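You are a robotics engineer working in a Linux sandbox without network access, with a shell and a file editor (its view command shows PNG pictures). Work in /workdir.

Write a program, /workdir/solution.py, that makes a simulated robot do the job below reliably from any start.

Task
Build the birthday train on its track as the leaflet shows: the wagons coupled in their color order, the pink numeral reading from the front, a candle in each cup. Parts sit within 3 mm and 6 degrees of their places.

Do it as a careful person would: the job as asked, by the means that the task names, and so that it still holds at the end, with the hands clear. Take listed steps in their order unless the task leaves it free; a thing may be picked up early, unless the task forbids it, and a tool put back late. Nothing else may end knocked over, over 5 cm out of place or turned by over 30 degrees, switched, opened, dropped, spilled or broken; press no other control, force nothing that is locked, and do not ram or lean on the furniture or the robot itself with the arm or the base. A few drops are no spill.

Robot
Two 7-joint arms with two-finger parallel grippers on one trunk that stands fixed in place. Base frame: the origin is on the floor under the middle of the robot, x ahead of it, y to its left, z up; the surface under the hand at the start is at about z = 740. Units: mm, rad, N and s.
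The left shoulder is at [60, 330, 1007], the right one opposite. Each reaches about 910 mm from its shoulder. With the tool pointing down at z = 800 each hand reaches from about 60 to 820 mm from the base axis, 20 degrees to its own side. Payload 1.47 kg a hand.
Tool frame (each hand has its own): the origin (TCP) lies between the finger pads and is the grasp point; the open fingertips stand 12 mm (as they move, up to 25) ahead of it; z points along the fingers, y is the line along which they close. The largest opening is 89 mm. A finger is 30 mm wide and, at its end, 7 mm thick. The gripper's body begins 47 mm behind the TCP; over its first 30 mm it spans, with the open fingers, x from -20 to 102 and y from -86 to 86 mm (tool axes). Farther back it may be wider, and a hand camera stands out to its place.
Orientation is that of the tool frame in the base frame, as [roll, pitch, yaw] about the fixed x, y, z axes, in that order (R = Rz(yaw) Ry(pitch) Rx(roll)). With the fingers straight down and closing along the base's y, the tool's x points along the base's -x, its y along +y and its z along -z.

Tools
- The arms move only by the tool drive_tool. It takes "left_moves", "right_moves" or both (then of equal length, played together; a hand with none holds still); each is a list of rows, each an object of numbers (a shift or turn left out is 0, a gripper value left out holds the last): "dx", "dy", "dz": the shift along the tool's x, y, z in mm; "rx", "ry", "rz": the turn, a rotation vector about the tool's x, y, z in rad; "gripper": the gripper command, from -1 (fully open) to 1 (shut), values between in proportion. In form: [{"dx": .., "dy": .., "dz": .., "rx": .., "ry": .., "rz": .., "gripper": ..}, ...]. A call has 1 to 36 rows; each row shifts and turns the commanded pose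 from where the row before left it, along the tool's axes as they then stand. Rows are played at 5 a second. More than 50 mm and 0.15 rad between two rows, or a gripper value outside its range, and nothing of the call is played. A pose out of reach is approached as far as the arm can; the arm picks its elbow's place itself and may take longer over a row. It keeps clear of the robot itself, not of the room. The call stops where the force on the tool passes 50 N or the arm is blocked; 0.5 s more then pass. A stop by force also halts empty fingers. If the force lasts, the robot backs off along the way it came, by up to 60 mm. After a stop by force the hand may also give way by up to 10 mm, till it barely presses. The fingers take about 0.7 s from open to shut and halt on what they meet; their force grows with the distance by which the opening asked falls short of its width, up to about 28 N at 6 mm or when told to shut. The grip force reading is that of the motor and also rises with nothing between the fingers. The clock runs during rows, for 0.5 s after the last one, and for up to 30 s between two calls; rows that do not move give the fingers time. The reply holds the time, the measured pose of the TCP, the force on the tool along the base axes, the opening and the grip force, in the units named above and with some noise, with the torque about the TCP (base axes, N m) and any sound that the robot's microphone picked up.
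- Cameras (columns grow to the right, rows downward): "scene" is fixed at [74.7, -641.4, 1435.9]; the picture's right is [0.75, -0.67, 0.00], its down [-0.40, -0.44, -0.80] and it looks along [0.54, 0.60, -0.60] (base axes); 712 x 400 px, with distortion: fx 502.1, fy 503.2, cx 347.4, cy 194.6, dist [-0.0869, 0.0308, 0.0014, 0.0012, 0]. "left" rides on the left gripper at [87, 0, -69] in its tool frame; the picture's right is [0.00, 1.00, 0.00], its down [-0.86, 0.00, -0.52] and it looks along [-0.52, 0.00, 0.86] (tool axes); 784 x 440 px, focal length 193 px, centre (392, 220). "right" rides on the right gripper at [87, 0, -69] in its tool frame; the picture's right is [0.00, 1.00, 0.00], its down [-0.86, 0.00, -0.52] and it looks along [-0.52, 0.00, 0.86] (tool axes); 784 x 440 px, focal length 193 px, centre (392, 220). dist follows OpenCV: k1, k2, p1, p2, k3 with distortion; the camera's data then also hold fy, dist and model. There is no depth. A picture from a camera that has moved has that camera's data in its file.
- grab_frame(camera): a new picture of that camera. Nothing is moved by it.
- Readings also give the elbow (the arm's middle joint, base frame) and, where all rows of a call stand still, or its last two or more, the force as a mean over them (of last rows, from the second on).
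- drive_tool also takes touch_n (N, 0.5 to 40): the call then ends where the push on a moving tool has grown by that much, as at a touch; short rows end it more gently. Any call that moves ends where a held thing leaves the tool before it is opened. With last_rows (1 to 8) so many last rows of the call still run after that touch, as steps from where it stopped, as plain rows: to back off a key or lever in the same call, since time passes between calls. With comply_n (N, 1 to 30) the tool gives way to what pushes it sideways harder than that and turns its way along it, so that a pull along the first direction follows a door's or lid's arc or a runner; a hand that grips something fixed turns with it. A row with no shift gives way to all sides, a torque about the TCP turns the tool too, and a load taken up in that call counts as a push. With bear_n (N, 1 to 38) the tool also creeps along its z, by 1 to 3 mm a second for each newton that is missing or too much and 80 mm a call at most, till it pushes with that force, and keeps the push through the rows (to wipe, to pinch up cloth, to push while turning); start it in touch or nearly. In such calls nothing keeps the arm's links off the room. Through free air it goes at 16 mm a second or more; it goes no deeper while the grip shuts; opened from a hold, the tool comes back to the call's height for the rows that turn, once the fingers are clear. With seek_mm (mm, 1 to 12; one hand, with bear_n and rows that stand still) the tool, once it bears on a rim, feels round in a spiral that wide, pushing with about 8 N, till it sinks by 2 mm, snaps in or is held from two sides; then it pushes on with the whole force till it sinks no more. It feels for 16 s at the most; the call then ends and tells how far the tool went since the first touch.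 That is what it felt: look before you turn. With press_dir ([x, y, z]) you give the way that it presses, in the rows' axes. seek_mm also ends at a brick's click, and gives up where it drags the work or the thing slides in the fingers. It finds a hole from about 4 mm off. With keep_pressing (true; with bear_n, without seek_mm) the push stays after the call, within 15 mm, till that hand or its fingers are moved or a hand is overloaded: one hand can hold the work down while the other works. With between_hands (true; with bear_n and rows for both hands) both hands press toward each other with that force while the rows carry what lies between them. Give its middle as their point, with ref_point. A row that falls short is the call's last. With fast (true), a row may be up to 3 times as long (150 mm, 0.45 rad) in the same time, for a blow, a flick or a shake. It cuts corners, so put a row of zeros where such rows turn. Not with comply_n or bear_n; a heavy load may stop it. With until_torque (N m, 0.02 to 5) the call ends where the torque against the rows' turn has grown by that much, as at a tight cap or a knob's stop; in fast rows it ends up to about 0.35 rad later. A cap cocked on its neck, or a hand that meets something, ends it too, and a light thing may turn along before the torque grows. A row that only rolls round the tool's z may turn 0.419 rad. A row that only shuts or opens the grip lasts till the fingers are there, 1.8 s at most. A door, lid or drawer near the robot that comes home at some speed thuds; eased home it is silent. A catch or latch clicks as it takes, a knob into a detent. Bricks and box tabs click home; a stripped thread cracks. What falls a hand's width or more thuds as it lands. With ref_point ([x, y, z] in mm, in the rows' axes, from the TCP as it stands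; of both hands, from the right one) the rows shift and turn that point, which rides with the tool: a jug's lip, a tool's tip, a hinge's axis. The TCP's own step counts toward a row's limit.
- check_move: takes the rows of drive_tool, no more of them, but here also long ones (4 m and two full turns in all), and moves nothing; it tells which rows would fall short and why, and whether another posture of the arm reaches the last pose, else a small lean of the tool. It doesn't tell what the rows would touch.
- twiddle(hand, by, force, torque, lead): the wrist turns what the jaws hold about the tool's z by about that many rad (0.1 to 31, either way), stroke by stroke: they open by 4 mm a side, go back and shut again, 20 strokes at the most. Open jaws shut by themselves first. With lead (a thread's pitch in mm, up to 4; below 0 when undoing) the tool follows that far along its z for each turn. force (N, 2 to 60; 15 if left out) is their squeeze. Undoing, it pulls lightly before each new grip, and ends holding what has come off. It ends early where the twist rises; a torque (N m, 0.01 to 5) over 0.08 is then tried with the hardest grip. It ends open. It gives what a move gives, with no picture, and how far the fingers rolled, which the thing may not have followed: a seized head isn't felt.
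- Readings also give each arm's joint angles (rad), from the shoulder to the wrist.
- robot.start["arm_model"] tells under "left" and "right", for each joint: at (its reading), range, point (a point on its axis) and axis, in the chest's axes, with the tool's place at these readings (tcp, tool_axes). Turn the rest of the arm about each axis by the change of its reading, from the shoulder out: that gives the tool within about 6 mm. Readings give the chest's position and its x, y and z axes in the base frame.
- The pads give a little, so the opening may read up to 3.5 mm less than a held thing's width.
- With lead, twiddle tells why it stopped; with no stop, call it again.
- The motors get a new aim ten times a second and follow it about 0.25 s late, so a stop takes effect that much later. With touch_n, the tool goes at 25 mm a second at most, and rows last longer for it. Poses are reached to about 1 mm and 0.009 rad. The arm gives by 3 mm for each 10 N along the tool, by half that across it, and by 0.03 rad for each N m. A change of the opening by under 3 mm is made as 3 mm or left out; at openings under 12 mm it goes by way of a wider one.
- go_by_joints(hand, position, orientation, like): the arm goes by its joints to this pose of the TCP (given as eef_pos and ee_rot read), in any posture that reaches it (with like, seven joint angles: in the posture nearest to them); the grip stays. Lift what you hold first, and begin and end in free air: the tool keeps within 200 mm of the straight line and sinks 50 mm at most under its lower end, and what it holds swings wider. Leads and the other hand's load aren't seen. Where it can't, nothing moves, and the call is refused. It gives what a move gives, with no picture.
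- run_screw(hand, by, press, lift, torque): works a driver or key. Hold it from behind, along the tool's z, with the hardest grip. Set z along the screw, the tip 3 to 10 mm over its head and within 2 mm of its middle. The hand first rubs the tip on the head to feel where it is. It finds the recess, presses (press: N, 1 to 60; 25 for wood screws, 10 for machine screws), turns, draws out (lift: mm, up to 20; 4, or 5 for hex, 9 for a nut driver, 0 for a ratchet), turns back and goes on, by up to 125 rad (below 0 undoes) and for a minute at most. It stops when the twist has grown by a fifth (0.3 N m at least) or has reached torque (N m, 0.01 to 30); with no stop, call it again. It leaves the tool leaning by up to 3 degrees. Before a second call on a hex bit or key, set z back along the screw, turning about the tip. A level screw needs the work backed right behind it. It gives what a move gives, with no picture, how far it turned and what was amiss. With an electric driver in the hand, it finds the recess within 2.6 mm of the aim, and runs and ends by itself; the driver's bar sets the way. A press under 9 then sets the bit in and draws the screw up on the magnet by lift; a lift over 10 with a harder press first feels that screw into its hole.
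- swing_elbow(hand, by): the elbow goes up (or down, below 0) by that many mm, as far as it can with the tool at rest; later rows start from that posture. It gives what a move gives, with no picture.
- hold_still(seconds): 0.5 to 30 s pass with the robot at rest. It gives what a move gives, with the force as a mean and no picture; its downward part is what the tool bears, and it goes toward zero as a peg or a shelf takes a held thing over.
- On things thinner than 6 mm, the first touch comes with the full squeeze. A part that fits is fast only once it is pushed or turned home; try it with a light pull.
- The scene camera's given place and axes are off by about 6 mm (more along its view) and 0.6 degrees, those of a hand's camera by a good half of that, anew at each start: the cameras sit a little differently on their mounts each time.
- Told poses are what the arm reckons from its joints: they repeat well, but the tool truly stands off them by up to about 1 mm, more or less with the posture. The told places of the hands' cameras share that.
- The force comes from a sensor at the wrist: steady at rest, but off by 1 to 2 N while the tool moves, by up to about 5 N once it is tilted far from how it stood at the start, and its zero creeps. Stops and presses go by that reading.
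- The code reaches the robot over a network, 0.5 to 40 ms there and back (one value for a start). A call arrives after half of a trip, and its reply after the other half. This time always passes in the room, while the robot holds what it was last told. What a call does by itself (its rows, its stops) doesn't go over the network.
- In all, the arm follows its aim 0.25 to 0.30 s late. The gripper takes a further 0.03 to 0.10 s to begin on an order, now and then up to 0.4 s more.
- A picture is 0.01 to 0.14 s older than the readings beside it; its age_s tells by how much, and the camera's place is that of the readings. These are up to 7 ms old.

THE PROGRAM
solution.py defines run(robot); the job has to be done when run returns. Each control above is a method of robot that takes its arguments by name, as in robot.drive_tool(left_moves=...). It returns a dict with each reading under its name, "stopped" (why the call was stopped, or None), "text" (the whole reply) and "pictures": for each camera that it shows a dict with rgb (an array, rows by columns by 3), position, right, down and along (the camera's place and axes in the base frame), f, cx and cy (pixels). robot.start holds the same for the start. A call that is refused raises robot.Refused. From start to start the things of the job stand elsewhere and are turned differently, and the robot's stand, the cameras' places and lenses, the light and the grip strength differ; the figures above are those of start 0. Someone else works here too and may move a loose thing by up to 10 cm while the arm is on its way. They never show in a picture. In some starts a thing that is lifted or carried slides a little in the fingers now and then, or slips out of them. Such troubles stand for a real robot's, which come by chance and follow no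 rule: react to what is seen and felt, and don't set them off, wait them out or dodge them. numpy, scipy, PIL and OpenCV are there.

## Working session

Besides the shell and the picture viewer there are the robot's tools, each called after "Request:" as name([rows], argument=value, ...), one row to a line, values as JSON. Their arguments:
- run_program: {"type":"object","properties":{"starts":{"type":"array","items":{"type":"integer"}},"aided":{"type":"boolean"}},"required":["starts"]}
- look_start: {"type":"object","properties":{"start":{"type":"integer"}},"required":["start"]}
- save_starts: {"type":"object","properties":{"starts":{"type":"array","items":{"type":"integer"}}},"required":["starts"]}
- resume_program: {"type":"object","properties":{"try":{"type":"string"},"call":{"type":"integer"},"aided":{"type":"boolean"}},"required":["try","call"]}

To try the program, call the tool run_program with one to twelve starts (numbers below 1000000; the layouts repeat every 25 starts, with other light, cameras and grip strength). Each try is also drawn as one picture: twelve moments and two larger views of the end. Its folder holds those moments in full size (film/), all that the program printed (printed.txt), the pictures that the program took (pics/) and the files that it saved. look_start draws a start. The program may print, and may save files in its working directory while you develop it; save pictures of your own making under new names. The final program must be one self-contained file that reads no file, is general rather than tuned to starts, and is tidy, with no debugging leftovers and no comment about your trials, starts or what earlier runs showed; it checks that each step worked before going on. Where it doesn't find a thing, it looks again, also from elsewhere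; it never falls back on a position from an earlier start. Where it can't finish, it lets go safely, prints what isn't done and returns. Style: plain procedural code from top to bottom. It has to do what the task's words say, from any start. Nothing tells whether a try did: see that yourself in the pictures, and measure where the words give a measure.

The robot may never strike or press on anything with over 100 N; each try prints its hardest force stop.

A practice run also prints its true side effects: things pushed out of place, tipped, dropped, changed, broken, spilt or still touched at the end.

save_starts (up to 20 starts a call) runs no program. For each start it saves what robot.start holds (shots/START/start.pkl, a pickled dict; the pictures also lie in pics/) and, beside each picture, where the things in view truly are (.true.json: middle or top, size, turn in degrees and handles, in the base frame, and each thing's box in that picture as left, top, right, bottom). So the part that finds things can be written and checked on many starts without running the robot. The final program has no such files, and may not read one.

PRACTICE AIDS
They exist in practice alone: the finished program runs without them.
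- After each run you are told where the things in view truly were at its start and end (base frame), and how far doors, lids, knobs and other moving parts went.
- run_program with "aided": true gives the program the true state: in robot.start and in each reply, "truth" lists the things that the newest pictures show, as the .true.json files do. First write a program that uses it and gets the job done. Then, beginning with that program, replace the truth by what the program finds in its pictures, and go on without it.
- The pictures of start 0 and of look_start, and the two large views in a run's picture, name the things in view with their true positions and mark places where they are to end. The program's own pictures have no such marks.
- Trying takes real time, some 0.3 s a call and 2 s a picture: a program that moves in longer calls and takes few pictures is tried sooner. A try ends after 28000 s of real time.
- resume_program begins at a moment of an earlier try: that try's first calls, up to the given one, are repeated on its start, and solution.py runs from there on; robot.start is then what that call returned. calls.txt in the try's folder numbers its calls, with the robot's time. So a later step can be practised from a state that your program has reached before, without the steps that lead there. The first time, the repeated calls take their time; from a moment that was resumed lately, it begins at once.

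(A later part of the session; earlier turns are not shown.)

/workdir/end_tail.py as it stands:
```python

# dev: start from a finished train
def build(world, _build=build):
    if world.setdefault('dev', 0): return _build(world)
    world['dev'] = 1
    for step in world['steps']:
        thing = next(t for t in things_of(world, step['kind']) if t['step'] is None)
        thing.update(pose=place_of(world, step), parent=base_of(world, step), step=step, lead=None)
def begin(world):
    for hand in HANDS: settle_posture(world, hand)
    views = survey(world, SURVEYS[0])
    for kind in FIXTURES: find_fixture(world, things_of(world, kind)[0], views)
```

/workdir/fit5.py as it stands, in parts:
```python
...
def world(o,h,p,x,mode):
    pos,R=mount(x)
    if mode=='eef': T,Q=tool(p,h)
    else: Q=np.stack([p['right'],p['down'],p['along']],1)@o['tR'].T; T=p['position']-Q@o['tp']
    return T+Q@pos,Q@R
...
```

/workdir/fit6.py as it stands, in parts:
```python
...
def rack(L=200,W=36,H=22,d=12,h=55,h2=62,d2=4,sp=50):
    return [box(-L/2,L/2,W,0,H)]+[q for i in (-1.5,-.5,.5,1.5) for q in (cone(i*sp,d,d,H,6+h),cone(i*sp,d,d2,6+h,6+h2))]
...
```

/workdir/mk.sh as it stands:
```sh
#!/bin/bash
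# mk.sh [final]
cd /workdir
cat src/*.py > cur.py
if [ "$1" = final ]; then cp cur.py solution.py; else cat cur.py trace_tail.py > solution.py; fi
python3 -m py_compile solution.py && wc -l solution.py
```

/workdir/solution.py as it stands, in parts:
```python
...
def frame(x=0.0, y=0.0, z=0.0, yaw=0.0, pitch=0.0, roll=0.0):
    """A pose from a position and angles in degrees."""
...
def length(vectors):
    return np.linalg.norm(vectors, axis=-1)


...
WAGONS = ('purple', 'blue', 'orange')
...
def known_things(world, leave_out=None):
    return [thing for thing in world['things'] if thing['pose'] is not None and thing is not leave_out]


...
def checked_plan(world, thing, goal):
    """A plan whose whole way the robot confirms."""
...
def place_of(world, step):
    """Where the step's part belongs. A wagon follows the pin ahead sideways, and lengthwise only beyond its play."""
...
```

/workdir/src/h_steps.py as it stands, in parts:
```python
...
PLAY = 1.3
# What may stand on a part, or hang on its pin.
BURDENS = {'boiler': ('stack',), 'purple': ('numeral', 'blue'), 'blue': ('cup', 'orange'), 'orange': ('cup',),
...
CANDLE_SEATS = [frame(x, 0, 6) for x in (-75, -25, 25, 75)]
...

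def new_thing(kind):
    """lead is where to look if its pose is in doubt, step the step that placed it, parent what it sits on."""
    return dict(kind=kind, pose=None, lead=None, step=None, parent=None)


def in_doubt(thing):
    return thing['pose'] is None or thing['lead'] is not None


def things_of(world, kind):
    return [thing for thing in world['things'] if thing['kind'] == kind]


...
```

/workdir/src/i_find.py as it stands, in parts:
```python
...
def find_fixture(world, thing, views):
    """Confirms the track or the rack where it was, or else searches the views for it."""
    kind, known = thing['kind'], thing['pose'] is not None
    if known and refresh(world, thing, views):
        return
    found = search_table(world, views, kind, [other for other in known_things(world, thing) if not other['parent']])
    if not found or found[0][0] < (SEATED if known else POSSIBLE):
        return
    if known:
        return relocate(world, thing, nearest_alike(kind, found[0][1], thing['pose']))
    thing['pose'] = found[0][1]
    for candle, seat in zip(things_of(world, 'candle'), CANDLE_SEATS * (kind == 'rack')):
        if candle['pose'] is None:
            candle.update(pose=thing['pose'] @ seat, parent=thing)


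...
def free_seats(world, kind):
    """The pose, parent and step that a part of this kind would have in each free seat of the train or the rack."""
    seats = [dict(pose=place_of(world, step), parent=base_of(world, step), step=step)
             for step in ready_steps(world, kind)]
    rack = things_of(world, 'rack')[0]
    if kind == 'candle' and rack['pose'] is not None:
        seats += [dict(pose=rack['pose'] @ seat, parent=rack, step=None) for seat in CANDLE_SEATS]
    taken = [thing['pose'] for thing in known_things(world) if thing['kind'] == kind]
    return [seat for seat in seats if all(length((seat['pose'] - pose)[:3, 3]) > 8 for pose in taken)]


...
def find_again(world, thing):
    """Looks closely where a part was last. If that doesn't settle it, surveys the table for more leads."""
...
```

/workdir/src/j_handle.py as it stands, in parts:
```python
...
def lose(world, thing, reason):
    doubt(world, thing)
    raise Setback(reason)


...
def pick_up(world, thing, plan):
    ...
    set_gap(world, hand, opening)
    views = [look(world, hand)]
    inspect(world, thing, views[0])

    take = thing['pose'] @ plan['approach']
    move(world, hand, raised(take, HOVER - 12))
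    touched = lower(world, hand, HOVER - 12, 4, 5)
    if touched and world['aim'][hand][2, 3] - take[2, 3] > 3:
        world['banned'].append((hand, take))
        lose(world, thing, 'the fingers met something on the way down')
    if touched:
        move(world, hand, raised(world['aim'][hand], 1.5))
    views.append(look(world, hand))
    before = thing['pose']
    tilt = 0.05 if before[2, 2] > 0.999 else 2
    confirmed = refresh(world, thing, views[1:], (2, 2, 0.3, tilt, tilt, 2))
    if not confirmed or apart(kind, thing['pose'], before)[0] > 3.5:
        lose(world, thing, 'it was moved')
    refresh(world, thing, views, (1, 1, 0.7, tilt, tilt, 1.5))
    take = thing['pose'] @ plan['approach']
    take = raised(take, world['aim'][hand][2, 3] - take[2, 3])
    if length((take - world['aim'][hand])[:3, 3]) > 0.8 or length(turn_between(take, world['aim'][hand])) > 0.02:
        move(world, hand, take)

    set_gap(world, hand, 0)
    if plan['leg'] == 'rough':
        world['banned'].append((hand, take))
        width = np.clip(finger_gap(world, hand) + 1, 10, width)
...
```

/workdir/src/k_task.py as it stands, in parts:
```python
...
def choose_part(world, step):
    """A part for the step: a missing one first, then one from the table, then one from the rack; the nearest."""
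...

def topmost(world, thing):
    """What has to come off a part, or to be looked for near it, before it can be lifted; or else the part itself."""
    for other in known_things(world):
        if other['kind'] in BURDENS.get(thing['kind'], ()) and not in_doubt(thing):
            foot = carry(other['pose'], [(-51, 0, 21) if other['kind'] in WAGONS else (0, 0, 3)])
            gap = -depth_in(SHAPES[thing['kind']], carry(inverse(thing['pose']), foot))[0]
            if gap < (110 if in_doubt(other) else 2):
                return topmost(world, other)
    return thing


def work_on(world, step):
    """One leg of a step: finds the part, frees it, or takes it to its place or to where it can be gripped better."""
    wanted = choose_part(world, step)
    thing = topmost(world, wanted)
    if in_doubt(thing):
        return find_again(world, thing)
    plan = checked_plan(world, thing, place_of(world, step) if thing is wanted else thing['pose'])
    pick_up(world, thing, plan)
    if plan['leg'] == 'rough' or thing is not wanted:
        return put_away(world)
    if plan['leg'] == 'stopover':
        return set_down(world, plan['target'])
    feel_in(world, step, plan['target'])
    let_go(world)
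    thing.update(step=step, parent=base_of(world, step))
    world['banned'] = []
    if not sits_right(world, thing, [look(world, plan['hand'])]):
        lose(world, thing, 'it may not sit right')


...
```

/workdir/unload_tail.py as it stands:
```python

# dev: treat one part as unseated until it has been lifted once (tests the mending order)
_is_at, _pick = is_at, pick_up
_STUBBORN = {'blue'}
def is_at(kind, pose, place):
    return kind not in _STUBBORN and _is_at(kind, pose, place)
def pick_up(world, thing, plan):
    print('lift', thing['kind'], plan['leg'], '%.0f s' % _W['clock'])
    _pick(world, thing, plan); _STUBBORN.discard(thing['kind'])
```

Request:
resume_program(try="031_start2003", call=333, aided=true)

```text
start 2003: the program ran to its end; ended at 753 s after 101 calls; force stops 0; side effects: none; picture: runs/037_start2003/film.png
truly, at the start (base frame, mm): train track middle [535.0, 0.0, 768.0], turned -90.0 degrees; engine boiler middle [421.0, -14.0, 767.0], turned -159.0 degrees; smoke stack middle [702.0, 394.0, 755.0], turned -114.0 degrees; engine cab middle [592.0, 479.0, 763.0], turned 26.0 degrees; purple wagon middle [639.0, 109.0, 755.0], turned -72.0 degrees; blue wagon middle [610.0, 360.0, 755.0], turned -66.0 degrees; orange wagon middle [744.0, 113.0, 755.0], turned -100.0 degrees; number four middle [377.0, -260.0, 772.0], turned -25.0 degrees; candle cup middle [651.0, -51.0, 750.0], turned -68.0 degrees; birthday candle middle [751.0, -129.0, 781.0], turned -100.0 degrees; candle cup middle [669.0, -193.0, 750.0], turned 69.0 degrees; birthday candle middle [742.0, -178.0, 781.0], turned -100.0 degrees; candle cup middle [644.0, -309.0, 750.0], turned -88.0 degrees; birthday candle middle [733.0, -228.0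, 781.0], turned -100.0 degrees; candle cup middle [601.0, -305.0, 750.0], turned 166.0 degrees; birthday candle middle [724.0, -277.0, 781.0], turned -100.0 degrees
truly, at the end (base frame, mm): train track middle [535.0, 0.0, 768.0], turned -90.0 degrees; engine boiler middle [535.0, 186.0, 801.0], turned -90.0 degrees; smoke stack middle [535.0, 200.0, 832.0], turned 172.0 degrees; engine cab middle [534.0, 133.0, 805.0], turned 0.0 degrees; purple wagon middle [535.0, 51.0, 767.0], turned -90.0 degrees; blue wagon middle [536.0, -50.0, 767.0], turned -90.0 degrees; orange wagon middle [536.0, -151.0, 767.0], turned -90.0 degrees; number four middle [535.0, 50.0, 806.0], turned -90.0 degrees; candle cup middle [535.0, -29.0, 784.0], turned -144.0 degrees; birthday candle middle [535.0, -30.0, 814.0], turned -45.0 degrees; candle cup middle [536.0, -74.0, 784.0], turned -142.0 degrees; birthday candle middle [536.0, -74.0, 814.0], turned -30.0 degrees; candle cup middle [536.0, -174.0, 784.0], turned -67.0 degrees; birthday candle middle [536.0, -129.0, 814.0], turned -180.0 degrees; candle cup middle [536.0, -130.0, 784.0], turned 112.0 degrees; birthday candle middle [536.0, -174.0, 814.0], turned -180.0 degrees
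blue wagon: it may have left its place
Giving up: the cup part is nowhere to be seen
Not done: blue wagon, cup 1, cup 2, candle 1, candle 2, the last check
clock 753 real 243
```

```bash
cd /workdir && grep -v "   #" runs/037_start2003/trace.txt | awk '/==========/{p=1} p' | cut -c1-190 | grep -v "fit[0-9]* track" | head -120
```

```text
  606.8 work_on ========== blue wagon
  606.8 find_again 
  606.8 look_around 
  611.4   make_view v14 (534.5 -50.3 899.7 | y140.3 p-11.8 r-180.0) [0.1s]
  616.6   make_view v15 (534.3 -50.3 900.0 | y30.8 p-12.1 r179.8) [0.1s]
  621.8   make_view v16 (534.4 -50.5 899.7 | y-79.2 p-12.1 r179.8) [0.1s]
  621.8     fit36 purple v[14, 15, 16] q0.92 (534.6 49.1 752.9 | y-90.2 p-0.5 r-1.0) moved(0.1 0.6 0.2) 0.1deg TRUE err(-0.2 -0.6 0.8) yaw -90.0
  621.8     fit38 orange v[14, 15, 16] q0.89 (535.4 -152.0 752.4 | y-89.9 p0.4 r-0.1) moved(-0.0 1.5 0.4) 0.1deg TRUE err(-0.6 0.1 0.4) yaw -90.0
  621.8     fit40 cab v[14, 15, 16] q0.73 (534.1 131.3 782.5 | y-89.7 p0.5 r-0.1) moved(0.0 0.5 -0.3) 0.0deg TRUE err(0.2 -1.9 0.5) yaw 0.0
  621.8     fit42 purple v[14, 15, 16] q0.93 (534.6 49.1 752.8 | y-90.1 p-0.5 r-1.0) moved(0.0 0.7 0.3) 0.0deg TRUE err(-0.2 -0.6 0.7) yaw -90.0
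  621.8     fit43 numeral v[14, 15, 16] q0.98 (534.5 49.5 774.8 | y-90.5 p0.5 r-0.0) moved(0.1 0.3 0.0) 0.2deg TRUE err(-0.5 -0.8 0.8) yaw -90.0
  621.8     fit44 cup v[14, 15, 16] q0.84 (534.4 -29.9 775.6 | y-90.1 p-0.8 r-0.6) moved(-0.8 -0.2 0.9) 0.0deg TRUE err(-0.5 -0.8 1.6) yaw -144.0
  621.8     fit45 cup v[14, 15, 16] q0.90 (535.1 -74.0 775.9 | y-90.1 p-0.8 r-0.6) moved(0.0 -0.3 0.6) 0.0deg TRUE err(-0.8 0.1 1.9) yaw -142.0
  621.8     fit47 orange v[14, 15, 16] q0.89 (535.4 -151.9 752.3 | y-89.9 p0.4 r-0.0) moved(0.0 0.4 0.4) 0.0deg TRUE err(-0.6 0.1 0.2) yaw -90.0
  621.8     fit48 cup v[14, 15, 16] q0.86 (535.4 -129.7 774.6 | y-89.9 p0.3 r0.0) moved(-0.2 -0.4 0.1) 0.0deg TRUE err(-0.6 0.3 0.6) yaw 112.0
  621.8     fit50 orange v[14, 15, 16] q0.89 (535.4 -151.9 752.2 | y-89.9 p0.4 r-0.0) moved(0.0 0.0 0.5) 0.0deg TRUE err(-0.6 0.2 0.2) yaw -90.0
  621.8     fit51 cup v[14, 15, 16] q0.65 (535.1 -173.9 774.1 | y-89.9 p0.1 r0.4) moved(0.2 -0.4 0.0) 0.0deg TRUE err(-1.0 0.0 0.1) yaw -67.0
  621.8     fit52 candle v[14, 15, 16] q1.00 (534.3 -30.6 779.7 | y-90.1 p-0.8 r-0.6) moved(-0.9 -1.0 0.0) 0.0deg TRUE err(-0.4 -0.1 1.2) yaw -45.0
  621.8     fit53 candle v[14, 15, 16] q1.00 (535.2 -74.8 780.3 | y-90.1 p-0.8 r-0.6) moved(0.0 -1.2 0.0) 0.0deg TRUE err(-0.5 -0.3 1.8) yaw -30.0
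  621.8     fit55 orange v[14, 15, 16] q0.88 (535.4 -151.9 752.2 | y-89.9 p0.4 r-0.0) moved(0.0 0.1 0.5) 0.0deg TRUE err(-0.6 0.2 0.1) yaw -90.0
  621.8     fit56 cup v[14, 15, 16] q0.86 (535.4 -129.8 774.5 | y-89.9 p0.4 r0.0) moved(-0.0 -0.1 0.1) 0.0deg TRUE err(-0.7 0.2 0.5) yaw 112.0
  621.8     fit57 candle v[14, 15, 16] q1.00 (535.8 -129.0 779.5 | y-89.9 p-0.0 r-0.0) moved(0.2 0.5 -0.0) 0.0deg TRUE err(-0.2 0.0 1.0) yaw -180.0
  621.8     fit59 orange v[14, 15, 16] q0.89 (535.4 -151.8 752.2 | y-89.9 p0.4 r-0.0) moved(-0.0 0.0 0.5) 0.0deg TRUE err(-0.6 0.2 0.1) yaw -90.0
  621.8     fit60 cup v[14, 15, 16] q0.69 (535.1 -174.1 774.0 | y-89.8 p0.2 r0.4) moved(0.0 -0.1 0.0) 0.0deg TRUE err(-1.0 -0.1 0.0) yaw -67.0
  621.8     fit61 candle v[14, 15, 16] q1.00 (535.2 -173.6 779.0 | y-89.9 p0.2 r-0.1) moved(0.0 0.2 0.0) 0.0deg TRUE err(-0.7 0.3 0.5) yaw -180.0
  621.8     fit62 blue v[14, 15, 16] q0.92 (535.4 -51.4 753.0 | y-90.0 p0.2 r0.3) moved(0.9 2.3 0.9) 0.4deg TRUE err(-0.7 -0.3 0.9) yaw -90.0
  621.8     fit64 purple v[14, 15, 16] q0.93 (534.6 49.2 752.7 | y-90.1 p-0.5 r-1.0) moved(0.0 0.0 0.4) 0.0deg TRUE err(-0.2 -0.5 0.6) yaw -90.0
  621.8     fit66 orange v[14, 15, 16] q0.89 (535.4 -151.9 752.1 | y-89.9 p0.5 r-0.0) moved(-0.0 -0.1 0.6) 0.0deg TRUE err(-0.6 0.2 -0.0) yaw -90.0
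  621.8     fit68 purple v[14, 15, 16] q0.93 (534.6 49.2 752.7 | y-90.1 p-0.5 r-0.9) moved(0.0 0.0 0.4) 0.0deg TRUE err(-0.2 -0.5 0.6) yaw -90.0
  621.8     fit69 numeral v[14, 15, 16] q0.98 (534.6 49.5 774.7 | y-90.6 p0.5 r-0.0) moved(0.0 0.0 0.1) 0.0deg TRUE err(-0.4 -0.8 0.7) yaw -90.0
  621.8     fit70 cup v[14, 15, 16] q0.89 (534.4 -30.0 775.9 | y-90.1 p-0.8 r-0.6) moved(-0.0 -0.1 0.3) 0.0deg TRUE err(-0.5 -0.8 1.9) yaw -144.0
  621.8     fit71 cup v[14, 15, 16] q0.95 (535.2 -73.9 776.1 | y-90.1 p-0.8 r-0.6) moved(0.0 0.1 0.2) 0.0deg TRUE err(-0.7 0.2 2.1) yaw -142.0
  621.8     fit73 orange v[14, 15, 16] q0.90 (535.4 -151.9 752.0 | y-89.9 p0.5 r-0.0) moved(0.0 -0.0 0.6) 0.0deg TRUE err(-0.6 0.1 -0.1) yaw -90.0
  621.8     fit74 cup v[14, 15, 16] q0.84 (535.3 -129.8 774.3 | y-89.9 p0.4 r0.0) moved(-0.0 -0.0 0.1) 0.0deg TRUE err(-0.7 0.1 0.3) yaw 112.0
  621.8     fit76 orange v[14, 15, 16] q0.89 (535.4 -151.9 752.0 | y-89.9 p0.5 r-0.0) moved(0.0 -0.0 0.6) 0.0deg TRUE err(-0.6 0.1 -0.1) yaw -90.0
  621.8     fit77 cup v[14, 15, 16] q0.72 (535.1 -174.1 773.8 | y-89.8 p0.2 r0.4) moved(0.0 0.0 0.0) 0.0deg TRUE err(-1.0 -0.2 -0.2) yaw -67.0
  621.8     fit78 candle v[14, 15, 16] q1.00 (534.3 -30.6 779.7 | y-90.0 p-0.8 r-0.6) moved(-0.0 -0.0 0.0) 0.0deg TRUE err(-0.4 -0.1 1.2) yaw -45.0
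  621.8     fit79 candle v[14, 15, 16] q1.00 (535.2 -74.8 780.3 | y-90.1 p-0.8 r-0.6) moved(-0.0 -0.0 0.0) 0.0deg TRUE err(-0.5 -0.3 1.8) yaw -30.0
  621.8     fit81 orange v[14, 15, 16] q0.90 (535.4 -151.9 751.9 | y-89.9 p0.5 r-0.0) moved(0.0 -0.0 0.6) 0.0deg TRUE err(-0.6 0.1 -0.1) yaw -90.0
  621.8     fit82 cup v[14, 15, 16] q0.85 (535.3 -129.8 774.3 | y-89.9 p0.5 r0.0) moved(-0.0 0.0 0.1) 0.0deg TRUE err(-0.7 0.1 0.3) yaw 112.0
  621.8     fit83 candle v[14, 15, 16] q1.00 (535.8 -128.9 779.3 | y-89.8 p0.1 r-0.0) moved(0.1 0.2 0.0) 0.0deg TRUE err(-0.1 0.1 0.8) yaw -180.0
  621.8     fit85 orange v[14, 15, 16] q0.90 (535.4 -151.9 751.9 | y-89.9 p0.6 r-0.0) moved(-0.0 -0.0 0.6) 0.0deg TRUE err(-0.6 0.1 -0.1) yaw -90.0
  621.8     fit86 cup v[14, 15, 16] q0.74 (535.1 -174.1 773.7 | y-89.8 p0.3 r0.5) moved(0.0 0.1 0.0) 0.0deg TRUE err(-0.9 -0.1 -0.3) yaw -67.0
  621.8     fit87 candle v[14, 15, 16] q1.00 (535.3 -173.4 778.7 | y-89.9 p0.3 r-0.1) moved(0.0 0.2 0.0) 0.0deg TRUE err(-0.7 0.4 0.2) yaw -180.0
  621.8 work_on ========== blue wagon
  621.8 find_again 
  621.8 look_around 
  628.9   make_view v17 (534.9 -29.3 899.7 | y-77.8 p-12.1 r179.9) [0.1s]
  634.2   make_view v18 (535.1 -29.1 899.2 | y32.1 p-12.1 r-179.9) [0.1s]
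  639.4   make_view v19 (534.8 -29.7 899.7 | y142.2 p-11.9 r179.9) [0.1s]
  639.4     fit90 purple v[17, 18, 19] q0.92 (534.7 49.3 752.2 | y-90.2 p-0.4 r-0.9) moved(-0.1 0.1 0.2) 0.0deg TRUE err(-0.0 -0.4 0.1) yaw -90.0
  639.4     fit91 blue v[17, 18, 19] q0.93 (535.6 -51.5 752.7 | y-89.9 p0.2 r0.3) moved(0.2 -0.1 -0.3) 0.0deg TRUE err(-0.5 -0.4 0.6) yaw -90.0
  639.4     fit93 orange v[17, 18, 19] q0.91 (535.6 -151.9 751.5 | y-89.8 p0.5 r0.0) moved(0.0 0.0 0.4) 0.1deg TRUE err(-0.4 0.1 -0.6) yaw -90.0
  639.4     fit95 boiler v[17, 18, 19] q0.81 (534.7 181.8 774.3 | y-89.9 p-0.6 r-0.6) moved(-0.1 0.4 0.0) 0.5deg TRUE err(-0.1 -1.4 -0.2) yaw -90.0
  639.4     fit97 cab v[17, 18, 19] q0.79 (534.3 131.4 781.9 | y-90.1 p0.6 r-0.1) moved(-0.0 0.3 -0.4) 0.3deg TRUE err(0.4 -1.8 -0.1) yaw 0.0
  639.4     fit99 purple v[17, 18, 19] q0.92 (534.7 49.3 752.2 | y-90.2 p-0.5 r-0.9) moved(0.0 -0.0 0.2) 0.0deg TRUE err(-0.0 -0.4 0.1) yaw -90.0
  639.4     fit100 numeral v[17, 18, 19] q0.98 (534.7 49.6 774.4 | y-90.2 p0.5 r0.0) moved(0.0 -0.0 0.2) 0.4deg TRUE err(-0.3 -0.7 0.4) yaw -90.0
  639.4     fit101 cup v[17, 18, 19] q0.91 (535.2 -73.6 776.0 | y-90.1 p-0.8 r-0.6) moved(0.0 0.4 -0.1) 0.0deg TRUE err(-0.7 0.5 2.0) yaw -142.0
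  639.4     fit103 orange v[17, 18, 19] q0.91 (535.6 -151.9 751.6 | y-89.8 p0.5 r0.0) moved(0.0 0.0 0.4) 0.0deg TRUE err(-0.4 0.1 -0.5) yaw -90.0
  639.4     fit104 cup v[17, 18, 19] q0.80 (535.5 -130.1 773.9 | y-89.7 p0.5 r0.1) moved(0.1 -0.3 0.1) 0.0deg TRUE err(-0.5 -0.2 -0.1) yaw 112.0
  639.4     fit106 orange v[17, 18, 19] q0.90 (535.6 -151.9 751.6 | y-89.8 p0.5 r0.0) moved(-0.0 -0.0 0.4) 0.0deg TRUE err(-0.4 0.1 -0.5) yaw -90.0
  639.4     fit107 cup v[17, 18, 19] q0.72 (535.5 -173.5 773.3 | y-89.7 p0.3 r0.5) moved(0.2 0.6 -0.0) 0.0deg TRUE err(-0.6 0.5 -0.7) yaw -67.0
  639.4     fit108 candle v[17, 18, 19] q0.99 (534.4 -30.5 779.7 | y-90.0 p-0.8 r-0.5) moved(0.1 0.1 -0.0) 0.0deg TRUE err(-0.3 -0.0 1.2) yaw -45.0
  639.4     fit109 candle v[17, 18, 19] q1.00 (535.3 -74.8 780.3 | y-90.0 p-0.8 r-0.5) moved(0.1 -0.1 0.0) 0.0deg TRUE err(-0.4 -0.3 1.8) yaw -30.0
  639.4     fit111 orange v[17, 18, 19] q0.90 (535.6 -151.9 751.6 | y-89.8 p0.5 r0.0) moved(0.0 0.0 0.4) 0.0deg TRUE err(-0.4 0.1 -0.5) yaw -90.0
  639.4     fit112 cup v[17, 18, 19] q0.79 (535.5 -130.1 773.9 | y-89.7 p0.5 r0.1) moved(0.0 -0.0 0.1) 0.1deg TRUE err(-0.5 -0.2 -0.1) yaw 112.0
  639.4     fit113 candle v[17, 18, 19] q1.00 (536.0 -128.8 778.9 | y-89.7 p0.1 r0.0) moved(-0.1 0.4 0.0) 0.0deg TRUE err(0.0 0.1 0.4) yaw -180.0
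  639.4     fit115 orange v[17, 18, 19] q0.90 (535.6 -151.9 751.6 | y-89.8 p0.6 r0.0) moved(0.0 0.0 0.4) 0.0deg TRUE err(-0.4 0.1 -0.5) yaw -90.0
  639.4     fit116 cup v[17, 18, 19] q0.84 (535.5 -173.4 773.4 | y-89.7 p0.3 r0.5) moved(0.0 0.1 -0.0) 0.0deg TRUE err(-0.6 0.6 -0.6) yaw -67.0
  639.4     fit117 candle v[17, 18, 19] q1.00 (535.5 -172.7 778.4 | y-89.7 p0.3 r-0.0) moved(-0.1 0.0 0.0) 0.0deg TRUE err(-0.5 1.1 -0.1) yaw -180.0
  639.4     search118 cup v[17, 18, 19] [0.3s]
  639.4     search119 cup v[17, 18, 19] [1.1s]
  639.4 take_stock 
  660.0   make_view v20 (380.5 -390.1 1000.1 | y0.2 p-5.0 r179.9) [0.1s]
  660.0   make_view v21 (600.0 -390.0 999.8 | y-0.1 p-18.0 r-179.8) [0.1s]
  660.0   make_view v22 (600.2 -129.6 999.5 | y0.0 p-21.9 r-179.9) [0.1s]
  660.0   make_view v23 (380.6 -129.7 999.2 | y0.2 p-9.1 r-179.9) [0.1s]
  679.0   make_view v24 (380.1 390.3 1000.4 | y0.3 p-4.6 r179.8) [0.1s]
  679.0   make_view v25 (600.1 390.7 1000.0 | y0.2 p-17.9 r179.8) [0.1s]
  679.0   make_view v26 (600.1 130.7 1000.8 | y0.1 p-21.8 r179.9) [0.1s]
  679.0   make_view v27 (380.1 131.2 1000.6 | y0.0 p-9.1 r179.8) [0.1s]
  679.0     fit121 rack v[20, 21, 22, 23, 24, 25, 26, 27] q0.94 (737.0 -202.7 739.1 | y79.2 p0.0 r-0.0) moved(1.0 0.2 -0.9) 0.5deg
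  679.0     search122 cup v[20, 21, 22, 23, 24, 25, 26, 27] [0.3s]
  679.0 take_stock 
  706.9   make_view v28 (300.0 -429.6 999.9 | y-90.2 p-24.9 r-179.7) [0.1s]
  706.9   make_view v29 (559.5 -430.5 1000.7 | y-90.2 p-24.9 r-179.7) [0.1s]
  706.9   make_view v30 (600.2 -199.9 1000.8 | y-70.1 p-10.0 r-179.9) [0.1s]
  706.9   make_view v31 (560.8 19.5 1000.5 | y90.0 p-10.1 r180.0) [0.1s]
  706.9   make_view v32 (290.4 -60.7 1000.1 | y90.1 p-15.1 r-180.0) [0.1s]
  738.1   make_view v33 (300.7 430.0 1000.1 | y90.2 p-25.2 r179.9) [0.1s]
  738.1   make_view v34 (560.5 430.7 999.5 | y90.2 p-25.1 r179.9) [0.1s]
  738.1   make_view v35 (600.4 200.4 999.8 | y70.2 p-10.1 r179.9) [0.1s]
  738.1   make_view v36 (560.3 -19.3 999.8 | y-90.1 p-10.1 r179.8) [0.1s]
  738.1   make_view v37 (290.7 60.7 1000.1 | y-90.0 p-15.2 r-180.0) [0.1s]
  738.1     fit124 rack v[28, 29, 30, 31, 32, 33, 34, 35, 36, 37] q0.94 (735.9 -203.1 740.8 | y79.5 p0.0 r-0.0) moved(-1.1 -0.4 0.8) 0.3deg
  738.1     search125 cup v[28, 29, 30, 31, 32, 33, 34, 35, 36, 37] [0.5s]
  738.1 recover 
```

```bash
cd /workdir && python3 - <<'EOF'
def sub(path, old, new):
    s = open(path).read(); assert s.count(old) == 1, (path, old); open(path, 'w').write(s.replace(old, new))
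s = open('src/h_steps.py').read()
a, b = s.index('# What may stand on a part'), s.index('def new_thing')
s = s[:a] + '''# Where a thing of the first kind takes parts of the second kind.
SEATS = {('rack', 'candle'): [frame(x, 0, 6) for x in (-75, -25, 25, 75)], ('cup', 'candle'): [frame(z=5)],
         ('boiler', 'stack'): [frame(-15.7, 0, 42.7)], ('purple', 'numeral'): [frame(z=22)],
         **{(kind, 'cup'): [frame(x, 0, 22) for x in (-22, 22)] for kind in WAGONS[1:]},
         **{pair: [frame(102)] for pair in zip(WAGONS, WAGONS[1:])}}


def leaflet():
    """Each step: the part, its place, and the earlier step whose part takes it (None for the track and chassis)."""
    steps = []

    def add(name, kind, on, offset):
        steps.append(dict(name=name, kind=kind, on=on, offset=offset, tries=0))
        return steps[-1]

    boiler = add('boiler', 'boiler', None, frame(-19.6, 0, 33.7))
    add('cab', 'cab', None, frame(32, 0, 42))
    add('smoke stack', 'stack', boiler, *SEATS['boiler', 'stack'])
    wagons = [add(f'{kind} wagon', kind, None, frame(114 + 102 * i, 0, 12)) for i, kind in enumerate(WAGONS)]
    add('numeral', 'numeral', wagons[0], *SEATS['purple', 'numeral'])
    cups = [add(f'cup {i + 1}', 'cup', wagon, seat)
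            for i, (wagon, seat) in enumerate(itertools.product(wagons[1:], SEATS['blue', 'cup']))]
    for i, cup in enumerate(cups):
        add(f'candle {i + 1}', 'candle', cup, *SEATS['cup', 'candle'])
    return steps


''' + s[b:]
s = s.replace('''def is_at(kind, pose, place):''', '''def seats_on(thing, kind):
    return [thing['pose'] @ seat for seat in SEATS.get((thing['kind'], kind), ())]


def is_at(kind, pose, place):''')
open('src/h_steps.py', 'w').write(s)
sub('src/i_find.py', '''    for candle, seat in zip(things_of(world, 'candle'), CANDLE_SEATS * (kind == 'rack')):
        if candle['pose'] is None:
            candle.update(pose=thing['pose'] @ seat, parent=thing)
''', '''    for candle, seat in zip(things_of(world, 'candle'), seats_on(thing, 'candle')):
        if candle['pose'] is None:
            candle.update(pose=seat, parent=thing)
''')
sub('src/i_find.py', '''in each free seat of the train or the rack."""''', '''in each free seat, on the train or off it."""''')
sub('src/i_find.py', '''    rack = things_of(world, 'rack')[0]
    if kind == 'candle' and rack['pose'] is not None:
        seats += [dict(pose=rack['pose'] @ seat, parent=rack, step=None) for seat in CANDLE_SEATS]
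''', '''    seats += [dict(pose=seat, parent=thing, step=None)
              for thing in known_things(world) if not thing['step'] for seat in seats_on(thing, kind)]
''')
s = open('src/k_task.py').read()
a, b = s.index('def topmost'), s.index('def work_on')
s = s[:a] + '''def topmost(world, thing):
    """What has to come off a part, or to be looked for near it, before it can be lifted; or else the part itself."""
    for other in [] if in_doubt(thing) else known_things(world):
        reach = 110 if in_doubt(other) else 15
        if any(length((seat - other['pose'])[:3, 3]) < reach for seat in seats_on(thing, other['kind'])):
            return topmost(world, other)
    return thing


''' + s[b:]
open('src/k_task.py', 'w').write(s)
EOF
grep -n "CANDLE_SEATS\|BURDENS" src/*; ./mk.sh && cat end_tail.py unload_tail.py >> solution.py; python3 lint.py
```

```text
1897 solution.py
unused top-level _TRUTH
unused top-level _init
unused local _mv ok
1433 # Where to try when it doesn't go in: along and across the camera's line of sight.
1672 print(f"{step['name']}: it may have left its place")
1743 print(f"{step['name']}: {setback}")
1795 print('The train is built.')
1797 print('Giving up:', trouble)
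1798 print('Not done:', ', '.join([step['name'] for step in open_steps(world)] + ['the last check']))
1804 import pickle as _pickle, time as _time, traceback as _tb
1805 _LOG = open('trace.txt', 'w'); _W = {}; _VIEWS = []; _FITS = []; _TRUTH = {}
1809 print('%7.1f' % _W.get('clock', 0), *a, file=_LOG, flush=True)
1815 c = [t for t in _W.get('truth', []) if _NAME.get(t['name']) == kind]
1822 def __init__(s, r): s.r = r; s.start = r.start; s.Refused = r.Refused; s.n = 0; _W['truth'] = r.start.get('truth', [])
1830 if r.get('truth'): _W['truth'] = r['truth']
1853 _pickle.dump(dict(png=png, f=picture['f'], cx=picture['cx'], cy=picture['cy'], tool=tool, mount=mount, gap=gap, truth=_W.get('truth')), open
1893 _T(_tb.format_exc()); print(_tb.format_exc()[-1200:])
1894 _pickle.dump(_FITS, open('fits.pkl', 'wb'))
1895 print('clock %.0f real %.0f' % (_W.get('clock', 0), _time.time() - t))
1899 # dev: start from a finished train
1917 print('lift', thing['kind'], plan['leg'], '%.0f s' % _W['clock'])
```

Request:
resume_program(try="031_start2003", call=333, aided=true)

```text
start 2003: the program ran to its end; ended at 1603 s after 565 calls; force stops 0; side effects: none; picture: runs/038_start2003/film.png
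truly, at the start (base frame, mm): train track middle [535.0, 0.0, 768.0], turned -90.0 degrees; engine boiler middle [421.0, -14.0, 767.0], turned -159.0 degrees; smoke stack middle [702.0, 394.0, 755.0], turned -114.0 degrees; engine cab middle [592.0, 479.0, 763.0], turned 26.0 degrees; purple wagon middle [639.0, 109.0, 755.0], turned -72.0 degrees; blue wagon middle [610.0, 360.0, 755.0], turned -66.0 degrees; orange wagon middle [744.0, 113.0, 755.0], turned -100.0 degrees; number four middle [377.0, -260.0, 772.0], turned -25.0 degrees; candle cup middle [651.0, -51.0, 750.0], turned -68.0 degrees; birthday candle middle [751.0, -129.0, 781.0], turned -100.0 degrees; candle cup middle [669.0, -193.0, 750.0], turned 69.0 degrees; birthday candle middle [742.0, -178.0, 781.0], turned -100.0 degrees; candle cup middle [644.0, -309.0, 750.0], turned -88.0 degrees; birthday candle middle [733.0, -228.0, 781.0], turned -100.0 degrees; candle cup middle [601.0, -305.0, 750.0], turned 166.0 degrees; birthday candle middle [724.0, -277.0, 781.0], turned -100.0 degrees
truly, at the end (base frame, mm): train track middle [535.0, 0.0, 768.0], turned -90.0 degrees; engine boiler middle [535.0, 186.0, 801.0], turned -90.0 degrees; smoke stack middle [535.0, 200.0, 832.0], turned 172.0 degrees; engine cab middle [534.0, 133.0, 805.0], turned 0.0 degrees; purple wagon middle [535.0, 51.0, 767.0], turned -91.0 degrees; blue wagon middle [535.0, -52.0, 767.0], turned -89.0 degrees; orange wagon middle [535.0, -155.0, 767.0], turned -92.0 degrees; number four middle [534.0, 50.0, 806.0], turned -91.0 degrees; candle cup middle [535.0, -30.0, 784.0], turned 11.0 degrees; birthday candle middle [534.0, -177.0, 814.0], turned -137.0 degrees; candle cup middle [535.0, -75.0, 784.0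], turned -138.0 degrees; birthday candle middle [535.0, -30.0, 814.0], turned -148.0 degrees; candle cup middle [534.0, -177.0, 784.0], turned 77.0 degrees; birthday candle middle [534.0, -74.0, 814.0], turned 60.0 degrees; candle cup middle [535.0, -133.0, 784.0], turned -24.0 degrees; birthday candle middle [535.0, -133.0, 814.0], turned 59.0 degrees
blue wagon: it may have left its place
lift candle last 693 s
lift cup last 724 s
blue wagon: it was moved
lift cup last 749 s
blue wagon: it was moved
lift cup last 782 s
blue wagon: it was moved
lift cup last 815 s
blue wagon: it was moved
lift cup last 848 s
lift candle last 879 s
lift cup last 902 s
lift orange last 928 s
lift candle last 956 s
lift cup last 981 s
lift candle last 1004 s
lift cup last 1026 s
blue wagon: it slipped out of the fingers
lift blue last 1039 s
lift orange last 1082 s
orange wagon: it is no longer there
lift orange last 1131 s
lift cup last 1207 s
lift cup last 1234 s
lift cup last 1261 s
lift candle last 1364 s
lift candle last 1398 s
lift candle last 1421 s
lift candle last 1446 s
The train is built.
clock 1603 real 1246
```

```bash
cd /workdir && grep -v "   #" runs/038_start2003/trace.txt | awk '$1>690 && $1<760' | cut -c1-190 | grep -v "fit[0-9]* track" | awk '/pick_up/{c=14} c>0{print; c--}' | head -60; grep -n -B6 "SETBACK" runs/038_start2003/trace.txt | tail -32 | cut -c1-190
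```

```text
  693.1 pick_up 
  705.0   make_view v29 (536.2 -129.7 891.3 | y14.9 p-0.2 r-179.8) [0.1s]
  705.0     fit309 orange v[29] q0.93 (535.6 -151.9 752.3 | y-90.0 p0.6 r0.2) moved(0.6 0.0 -0.1) 0.2deg TRUE err(-0.5 0.1 0.3) yaw -90.0
  705.0     fit310 cup v[29] q0.86 (535.7 -129.7 774.5 | y-90.3 p0.2 r0.0) moved(-0.1 -0.0 -0.0) 0.0deg TRUE err(-0.3 0.3 0.5) yaw 112.0
  705.0     fit311 candle v[29] q1.00 (536.5 -129.3 779.5 | y13.8 p-0.0 r-0.1) moved(0.4 0.0 0.0) 0.2deg TRUE err(0.5 -0.3 1.0) yaw -180.0
  708.5   lower False (33.0, 4, 5) [0.0s]
  708.5   make_view v30 (536.4 -129.5 845.3 | y14.9 p-0.2 r-179.9) [0.1s]
  708.5     fit313 orange v[30] q0.97 (535.8 -152.2 752.3 | y-90.0 p0.5 r0.2) moved(-0.1 -0.3 -0.2) 0.1deg TRUE err(-0.2 -0.2 0.2) yaw -90.0
  708.5     fit314 cup v[30] q0.77 (536.0 -129.9 774.4 | y-90.4 p0.1 r0.0) moved(0.0 0.0 -0.0) 0.1deg TRUE err(0.0 0.1 0.4) yaw 112.0
  708.5     fit315 candle v[30] q0.98 (536.4 -129.6 779.4 | y13.7 p-0.0 r-0.1) moved(-0.5 -0.1 -0.0) 0.0deg TRUE err(0.3 -0.5 0.9) yaw -180.0
  708.5     fit317 orange v[29, 30] q0.95 (535.7 -152.1 752.2 | y-90.0 p0.5 r0.2) moved(0.0 0.1 -0.4) 0.0deg TRUE err(-0.4 -0.1 0.1) yaw -90.0
  708.5     fit318 cup v[29, 30] q0.78 (535.8 -129.8 774.3 | y-90.4 p0.1 r-0.0) moved(-0.0 -0.0 -0.0) 0.0deg TRUE err(-0.2 0.1 0.3) yaw 112.0
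  708.5     fit319 candle v[29, 30] q0.99 (536.2 -129.5 779.3 | y13.7 p-0.0 r-0.1) moved(0.1 -0.0 0.0) 0.0deg TRUE err(0.2 -0.5 0.8) yaw -180.0
  710.0 put_away 
  723.9 pick_up 
  730.4   make_view v32 (535.6 -129.7 854.6 | y-90.4 p0.2 r-179.9) [0.1s]
  730.4     fit324 orange v[32] q0.96 (535.4 -151.5 751.9 | y-89.7 p0.5 r0.1) moved(-0.6 0.6 -0.2) 0.3deg TRUE err(-0.6 0.5 -0.1) yaw -90.0
  730.4     fit325 cup v[32] q0.98 (535.5 -129.4 774.2 | y-90.1 p0.4 r0.0) moved(0.1 -0.2 0.1) 0.3deg TRUE err(-0.5 0.5 0.2) yaw 111.0
  733.8   lower False (33.0, 4, 5) [0.0s]
  733.8   make_view v33 (535.3 -129.7 809.4 | y-90.1 p0.4 r180.0) [0.1s]
  733.8     fit327 orange v[33] q0.97 (535.6 -151.6 751.3 | y-89.8 p0.5 r0.1) moved(0.1 -0.0 -0.3) 0.0deg TRUE err(-0.4 0.4 -0.8) yaw -90.0
  733.8     fit328 cup v[33] q0.30 (535.9 -129.1 773.5 | y-90.2 p0.4 r0.0) moved(0.2 0.4 0.0) 0.0deg TRUE err(-0.1 0.8 -0.5) yaw 111.0
  733.8 !!!!! SETBACK it was moved
  733.8 recover 
  735.5 work_on ========== blue wagon
  735.5 find_again 
  735.5 look_around 
  738.8   make_view v34 (536.2 -129.6 899.2 | y-87.1 p-11.8 r-180.0) [0.1s]
  749.3 pick_up 
--
665-  800.0   lower False (33.0, 4, 5) [0.0s]
666-  800.0    #128 grab_frame {'camera': 'right'}
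667-  800.0   make_view v43 (535.9 -129.2 809.2 | y-89.6 p1.1 r180.0) [0.1s]
668-  800.0     fit432 track v[43] q0.94 (534.5 163.7 739.3 | y-90.0 p-0.0 r-0.0) moved(-0.2 0.0 -0.7) 0.0deg TRUE err(-0.4 -1.3 -28.7) yaw -90.0
669-  800.0     fit433 orange v[43] q0.97 (535.5 -151.8 751.4 | y-89.8 p0.6 r0.1) moved(0.1 -0.0 0.1) 0.1deg TRUE err(-0.5 0.2 -0.6) yaw -90.0
670-  800.0     fit434 cup v[43] q0.00 (535.6 -129.5 773.6 | y-89.5 p1.0 r-0.0) moved(0.0 0.0 0.0) 0.0deg TRUE err(-0.4 0.4 -0.4) yaw 111.0
671:  800.0 !!!!! SETBACK it was moved
--
748-  832.6   lower False (33.0, 4, 5) [0.0s]
749-  832.6    #144 grab_frame {'camera': 'right'}
750-  832.6   make_view v48 (536.1 -130.4 808.5 | y-89.8 p1.0 r-179.8) [0.1s]
751-  832.6     fit485 track v[48] q0.83 (534.8 164.2 739.5 | y-90.0 p0.1 r0.0) moved(0.1 0.0 -0.5) 0.0deg TRUE err(-0.2 -0.8 -28.7) yaw -90.0
752-  832.6     fit486 orange v[48] q0.97 (535.6 -151.8 751.1 | y-89.8 p0.6 r0.1) moved(-0.1 -0.2 0.0) 0.0deg TRUE err(-0.4 0.2 -1.0) yaw -90.0
753-  832.6     fit487 cup v[48] q0.00 (535.7 -129.7 773.4 | y-89.7 p1.0 r-0.0) moved(0.0 0.0 0.0) 0.0deg TRUE err(-0.3 0.2 -0.6) yaw 111.0
754:  832.6 !!!!! SETBACK it was moved
--
1102- 1035.1    #266 right 1 rows 1.0 -> [533.9 -74.3 809.7] gap 21.7 F [ 0.4 -0.6 -0.2] 
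1103- 1035.1 put_away 
1104- 1035.1    #267 check: every row is in reach
1105- 1035.1 set_down 
1106- 1036.3    #268 right 14 rows  -> [546.5 -77.5 829. ] gap 0.0 F [ 0.6 -0.3 -0.7] stopped in row 4 (right hand): the held thing left the tool; the commanded pose is now the measured one
1107- 1037.8    #269 hold_still {'seconds': 1}
1108: 1037.8 !!!!! SETBACK it slipped out of the fingers
--
1193- 1082.2 pick_up 
1194- 1088.9    #298 left 21 rows  -> [340.   40.8 828.4] gap 88.7 F [-0.5  0.4  0. ] 
1195- 1090.1    #299 left 1 rows -0.4864864864864866 -> [340.   40.8 828.4] gap 65.5 F [-0.5  0.4  0. ] 
1196- 1090.1    #300 grab_frame {'camera': 'left'}
1197- 1090.1   make_view v83 (340.0 40.8 828.4 | y-60.4 p0.0 r-179.7) [0.1s]
1198- 1090.1     fit654 orange v[83] q0.14 (340.9 39.1 740.2 | y-58.2 p-0.0 r0.0) moved(0.7 -1.3 0.0) 2.1deg TRUE err(46.3 79.1 0.1) yaw -57.0
1199: 1090.1 !!!!! SETBACK it is no longer there
```

```bash
cd /workdir && python3 - <<'EOF'
def sub(path, old, new):
    s = open(path).read(); assert s.count(old) == 1, (path, old); open(path, 'w').write(s.replace(old, new))
s = open('src/k_task.py').read()
a, b = s.index('def topmost'), s.index("    plan = checked_plan(world, thing, place_of")
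s = s[:a] + '''def with_burdens(world, thing):
    """The part, all that stands on it or hangs on its pin, and what has to be looked for because it might."""
    burdens = [other for other in known_things(world) if not in_doubt(thing) and any(
        length((seat - other['pose'])[:3, 3]) < (110 if in_doubt(other) else 15)
        for seat in seats_on(thing, other['kind']))]
    return [thing] + [part for burden in burdens for part in with_burdens(world, burden)]


def work_on(world, step):
    """One leg of a step: finds the part, frees it, or takes it to its place or to where it can be gripped better."""
    kinds = [each['kind'] for each in world['steps']]
    parts = sorted(with_burdens(world, choose_part(world, step)), key=lambda part: kinds.index(part['kind']))
    for part in filter(in_doubt, parts):
        return find_again(world, part)
    thing = parts[-1]
''' + s[b:]
open('src/k_task.py', 'w').write(s)
sub('src/k_task.py', '''    for part in filter(in_doubt, parts):
        return find_again(world, part)
    thing = parts[-1]
    plan = checked_plan(world, thing, place_of(world, step) if thing is wanted else thing['pose'])
    pick_up(world, thing, plan)
    if plan['leg'] == 'rough' or thing is not wanted:
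''', '''    if any(map(in_doubt, parts)):
        return find_again(world, next(filter(in_doubt, parts)))
    thing, in_the_way = parts[-1], len(parts) > 1
    plan = checked_plan(world, thing, thing['pose'] if in_the_way else place_of(world, step))
    pick_up(world, thing, plan)
    if plan['leg'] == 'rough' or in_the_way:
''')
sub('src/i_find.py', '''    seats += [dict(pose=seat, parent=thing, step=None)
              for thing in known_things(world) if not thing['step'] for seat in seats_on(thing, kind)]
''', '''    seats += [dict(pose=seat, parent=thing, step=None) for thing in world['things']
              if not thing['step'] and not in_doubt(thing) for seat in seats_on(thing, kind)]
''')
sub('src/j_handle.py', '''> 3.5:
        lose(world, thing, 'it was moved')
''', '''> 3.5:
        world['banned'].append((hand, take))
        lose(world, thing, 'it was moved')
''')
EOF
sed -n 40,75p src/k_task.py; sed -i "s/_STUBBORN = {'blue'}/_STUBBORN = {'orange'}/" unload_tail.py; ./mk.sh && cat end_tail.py unload_tail.py >> solution.py
```

```text
    return min((thing for thing in things_of(world, step['kind']) if thing['step'] is None), key=order)


def with_burdens(world, thing):
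    """The part, all that stands on it or hangs on its pin, and what has to be looked for because it might."""
    burdens = [other for other in known_things(world) if not in_doubt(thing) and any(
        length((seat - other['pose'])[:3, 3]) < (110 if in_doubt(other) else 15)
        for seat in seats_on(thing, other['kind']))]
    return [thing] + [part for burden in burdens for part in with_burdens(world, burden)]


def work_on(world, step):
    """One leg of a step: finds the part, frees it, or takes it to its place or to where it can be gripped better."""
    kinds = [each['kind'] for each in world['steps']]
    parts = sorted(with_burdens(world, choose_part(world, step)), key=lambda part: kinds.index(part['kind']))
    if any(map(in_doubt, parts)):
        return find_again(world, next(filter(in_doubt, parts)))
    thing, in_the_way = parts[-1], len(parts) > 1
    plan = checked_plan(world, thing, thing['pose'] if in_the_way else place_of(world, step))
    pick_up(world, thing, plan)
    if plan['leg'] == 'rough' or in_the_way:
        return put_away(world)
    if plan['leg'] == 'stopover':
        return set_down(world, plan['target'])
    feel_in(world, step, plan['target'])
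    let_go(world)
    thing.update(step=step, parent=base_of(world, step))
    world['banned'] = []
    if not sits_right(world, thing, [look(world, plan['hand'])]):
        lose(world, thing, 'it may not sit right')


def recover(world):
    """Gets both hands empty and up after a setback."""
    for _ in range(3):
        if world['held']:
1898 solution.py
```

```bash
cd /workdir && sed -i "s/_STUBBORN = {'orange'}/_STUBBORN = {'blue'}/" unload_tail.py; ./mk.sh && cat end_tail.py unload_tail.py >> solution.py; awk '/========== candle 4/{p=1} p&&/look_around/{c=4} c>0{print; c--; if(c==0) exit}' runs/028_start1008/trace.txt | cut -c1-120
```

```text
1898 solution.py
  475.9 look_around 
  480.7    #317 right 20 rows  -> [ 340.6 -459.6 1001.4] gap 20.9 F [-0.1  0.1  0.2] 
  484.8    #318 joints right [-0.17 -0.59 -0.21  2.47 -0.13  1.26  0.13] 
  485.9    #319 left 1 rows -1.0 -> [ 339.8  459.9 1000.1] gap 88.6 F [-0.3 -0.7  0.6] 
```

Request:
resume_program(try="028_start1008", call=318, aided=true)

```text
start 1008: the program ran to its end; ended at 1362 s after 469 calls; force stops 0; side effects: none; picture: runs/039_start1008/film.png
truly, at the start (base frame, mm): train track middle [462.0, 115.0, 768.0], turned -89.0 degrees; engine boiler middle [529.0, 553.0, 767.0], turned -76.0 degrees; smoke stack middle [341.0, 367.0, 755.0], turned -114.0 degrees; engine cab middle [677.0, 269.0, 763.0], turned 176.0 degrees; purple wagon middle [577.0, 165.0, 755.0], turned -73.0 degrees; blue wagon middle [765.0, 521.0, 755.0], turned -73.0 degrees; orange wagon middle [745.0, 262.0, 755.0], turned -88.0 degrees; number four middle [863.0, -160.0, 772.0], turned -42.0 degrees; candle cup middle [694.0, -22.0, 750.0], turned -124.0 degrees; birthday candle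 middle [733.0, -88.0, 781.0], turned -90.0 degrees; candle cup middle [541.0, -196.0, 750.0], turned 18.0 degrees; birthday candle middle [734.0, -138.0, 781.0], turned -90.0 degrees; candle cup middle [551.0, -250.0, 750.0], turned -58.0 degrees; birthday candle middle [734.0, -188.0, 781.0], turned -90.0 degrees; candle cup middle [623.0, -284.0, 750.0], turned -7.0 degrees; birthday candle middle [734.0, -238.0, 781.0], turned -90.0 degrees
truly, at the end (base frame, mm): train track middle [462.0, 115.0, 768.0], turned -89.0 degrees; engine boiler middle [460.0, 301.0, 801.0], turned -89.0 degrees; smoke stack middle [460.0, 314.0, 832.0], turned 67.0 degrees; engine cab middle [460.0, 247.0, 805.0], turned -180.0 degrees; purple wagon middle [461.0, 166.0, 767.0], turned -89.0 degrees; blue wagon middle [463.0, 65.0, 767.0], turned -89.0 degrees; orange wagon middle [465.0, -36.0, 767.0], turned -89.0 degrees; number four middle [461.0, 166.0, 806.0], turned -89.0 degrees; candle cup middle [463.0, 87.0, 784.0], turned -66.0 degrees; birthday candle middle [464.0, -58.0, 814.0], turned -88.0 degrees; candle cup middle [463.0, 43.0, 784.0], turned -157.0 degrees; birthday candle middle [463.0, 87.0, 814.0], turned -61.0 degrees; candle cup middle [465.0, -15.0, 784.0], turned -67.0 degrees; birthday candle middle [464.0, 43.0, 814.0], turned -104.0 degrees; candle cup middle [465.0, -58.0, 784.0], turned -178.0 degrees; birthday candle middle [465.0, -15.0, 814.0], turned 148.0 degrees
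blue wagon: it may have left its place
lift candle last 642 s
lift candle last 674 s
lift candle last 697 s
lift candle last 722 s
lift cup last 745 s
lift cup last 768 s
lift cup last 790 s
lift cup last 813 s
lift orange last 836 s
lift blue last 863 s
lift orange last 900 s
lift cup last 1032 s
lift cup last 1061 s
lift cup last 1084 s
lift cup last 1129 s
lift candle last 1195 s
lift candle last 1222 s
lift candle last 1258 s
lift candle last 1287 s
The train is built.
clock 1362 real 1018
```

```bash
cd /workdir && ./mk.sh
```

```text
1898 solution.py
```

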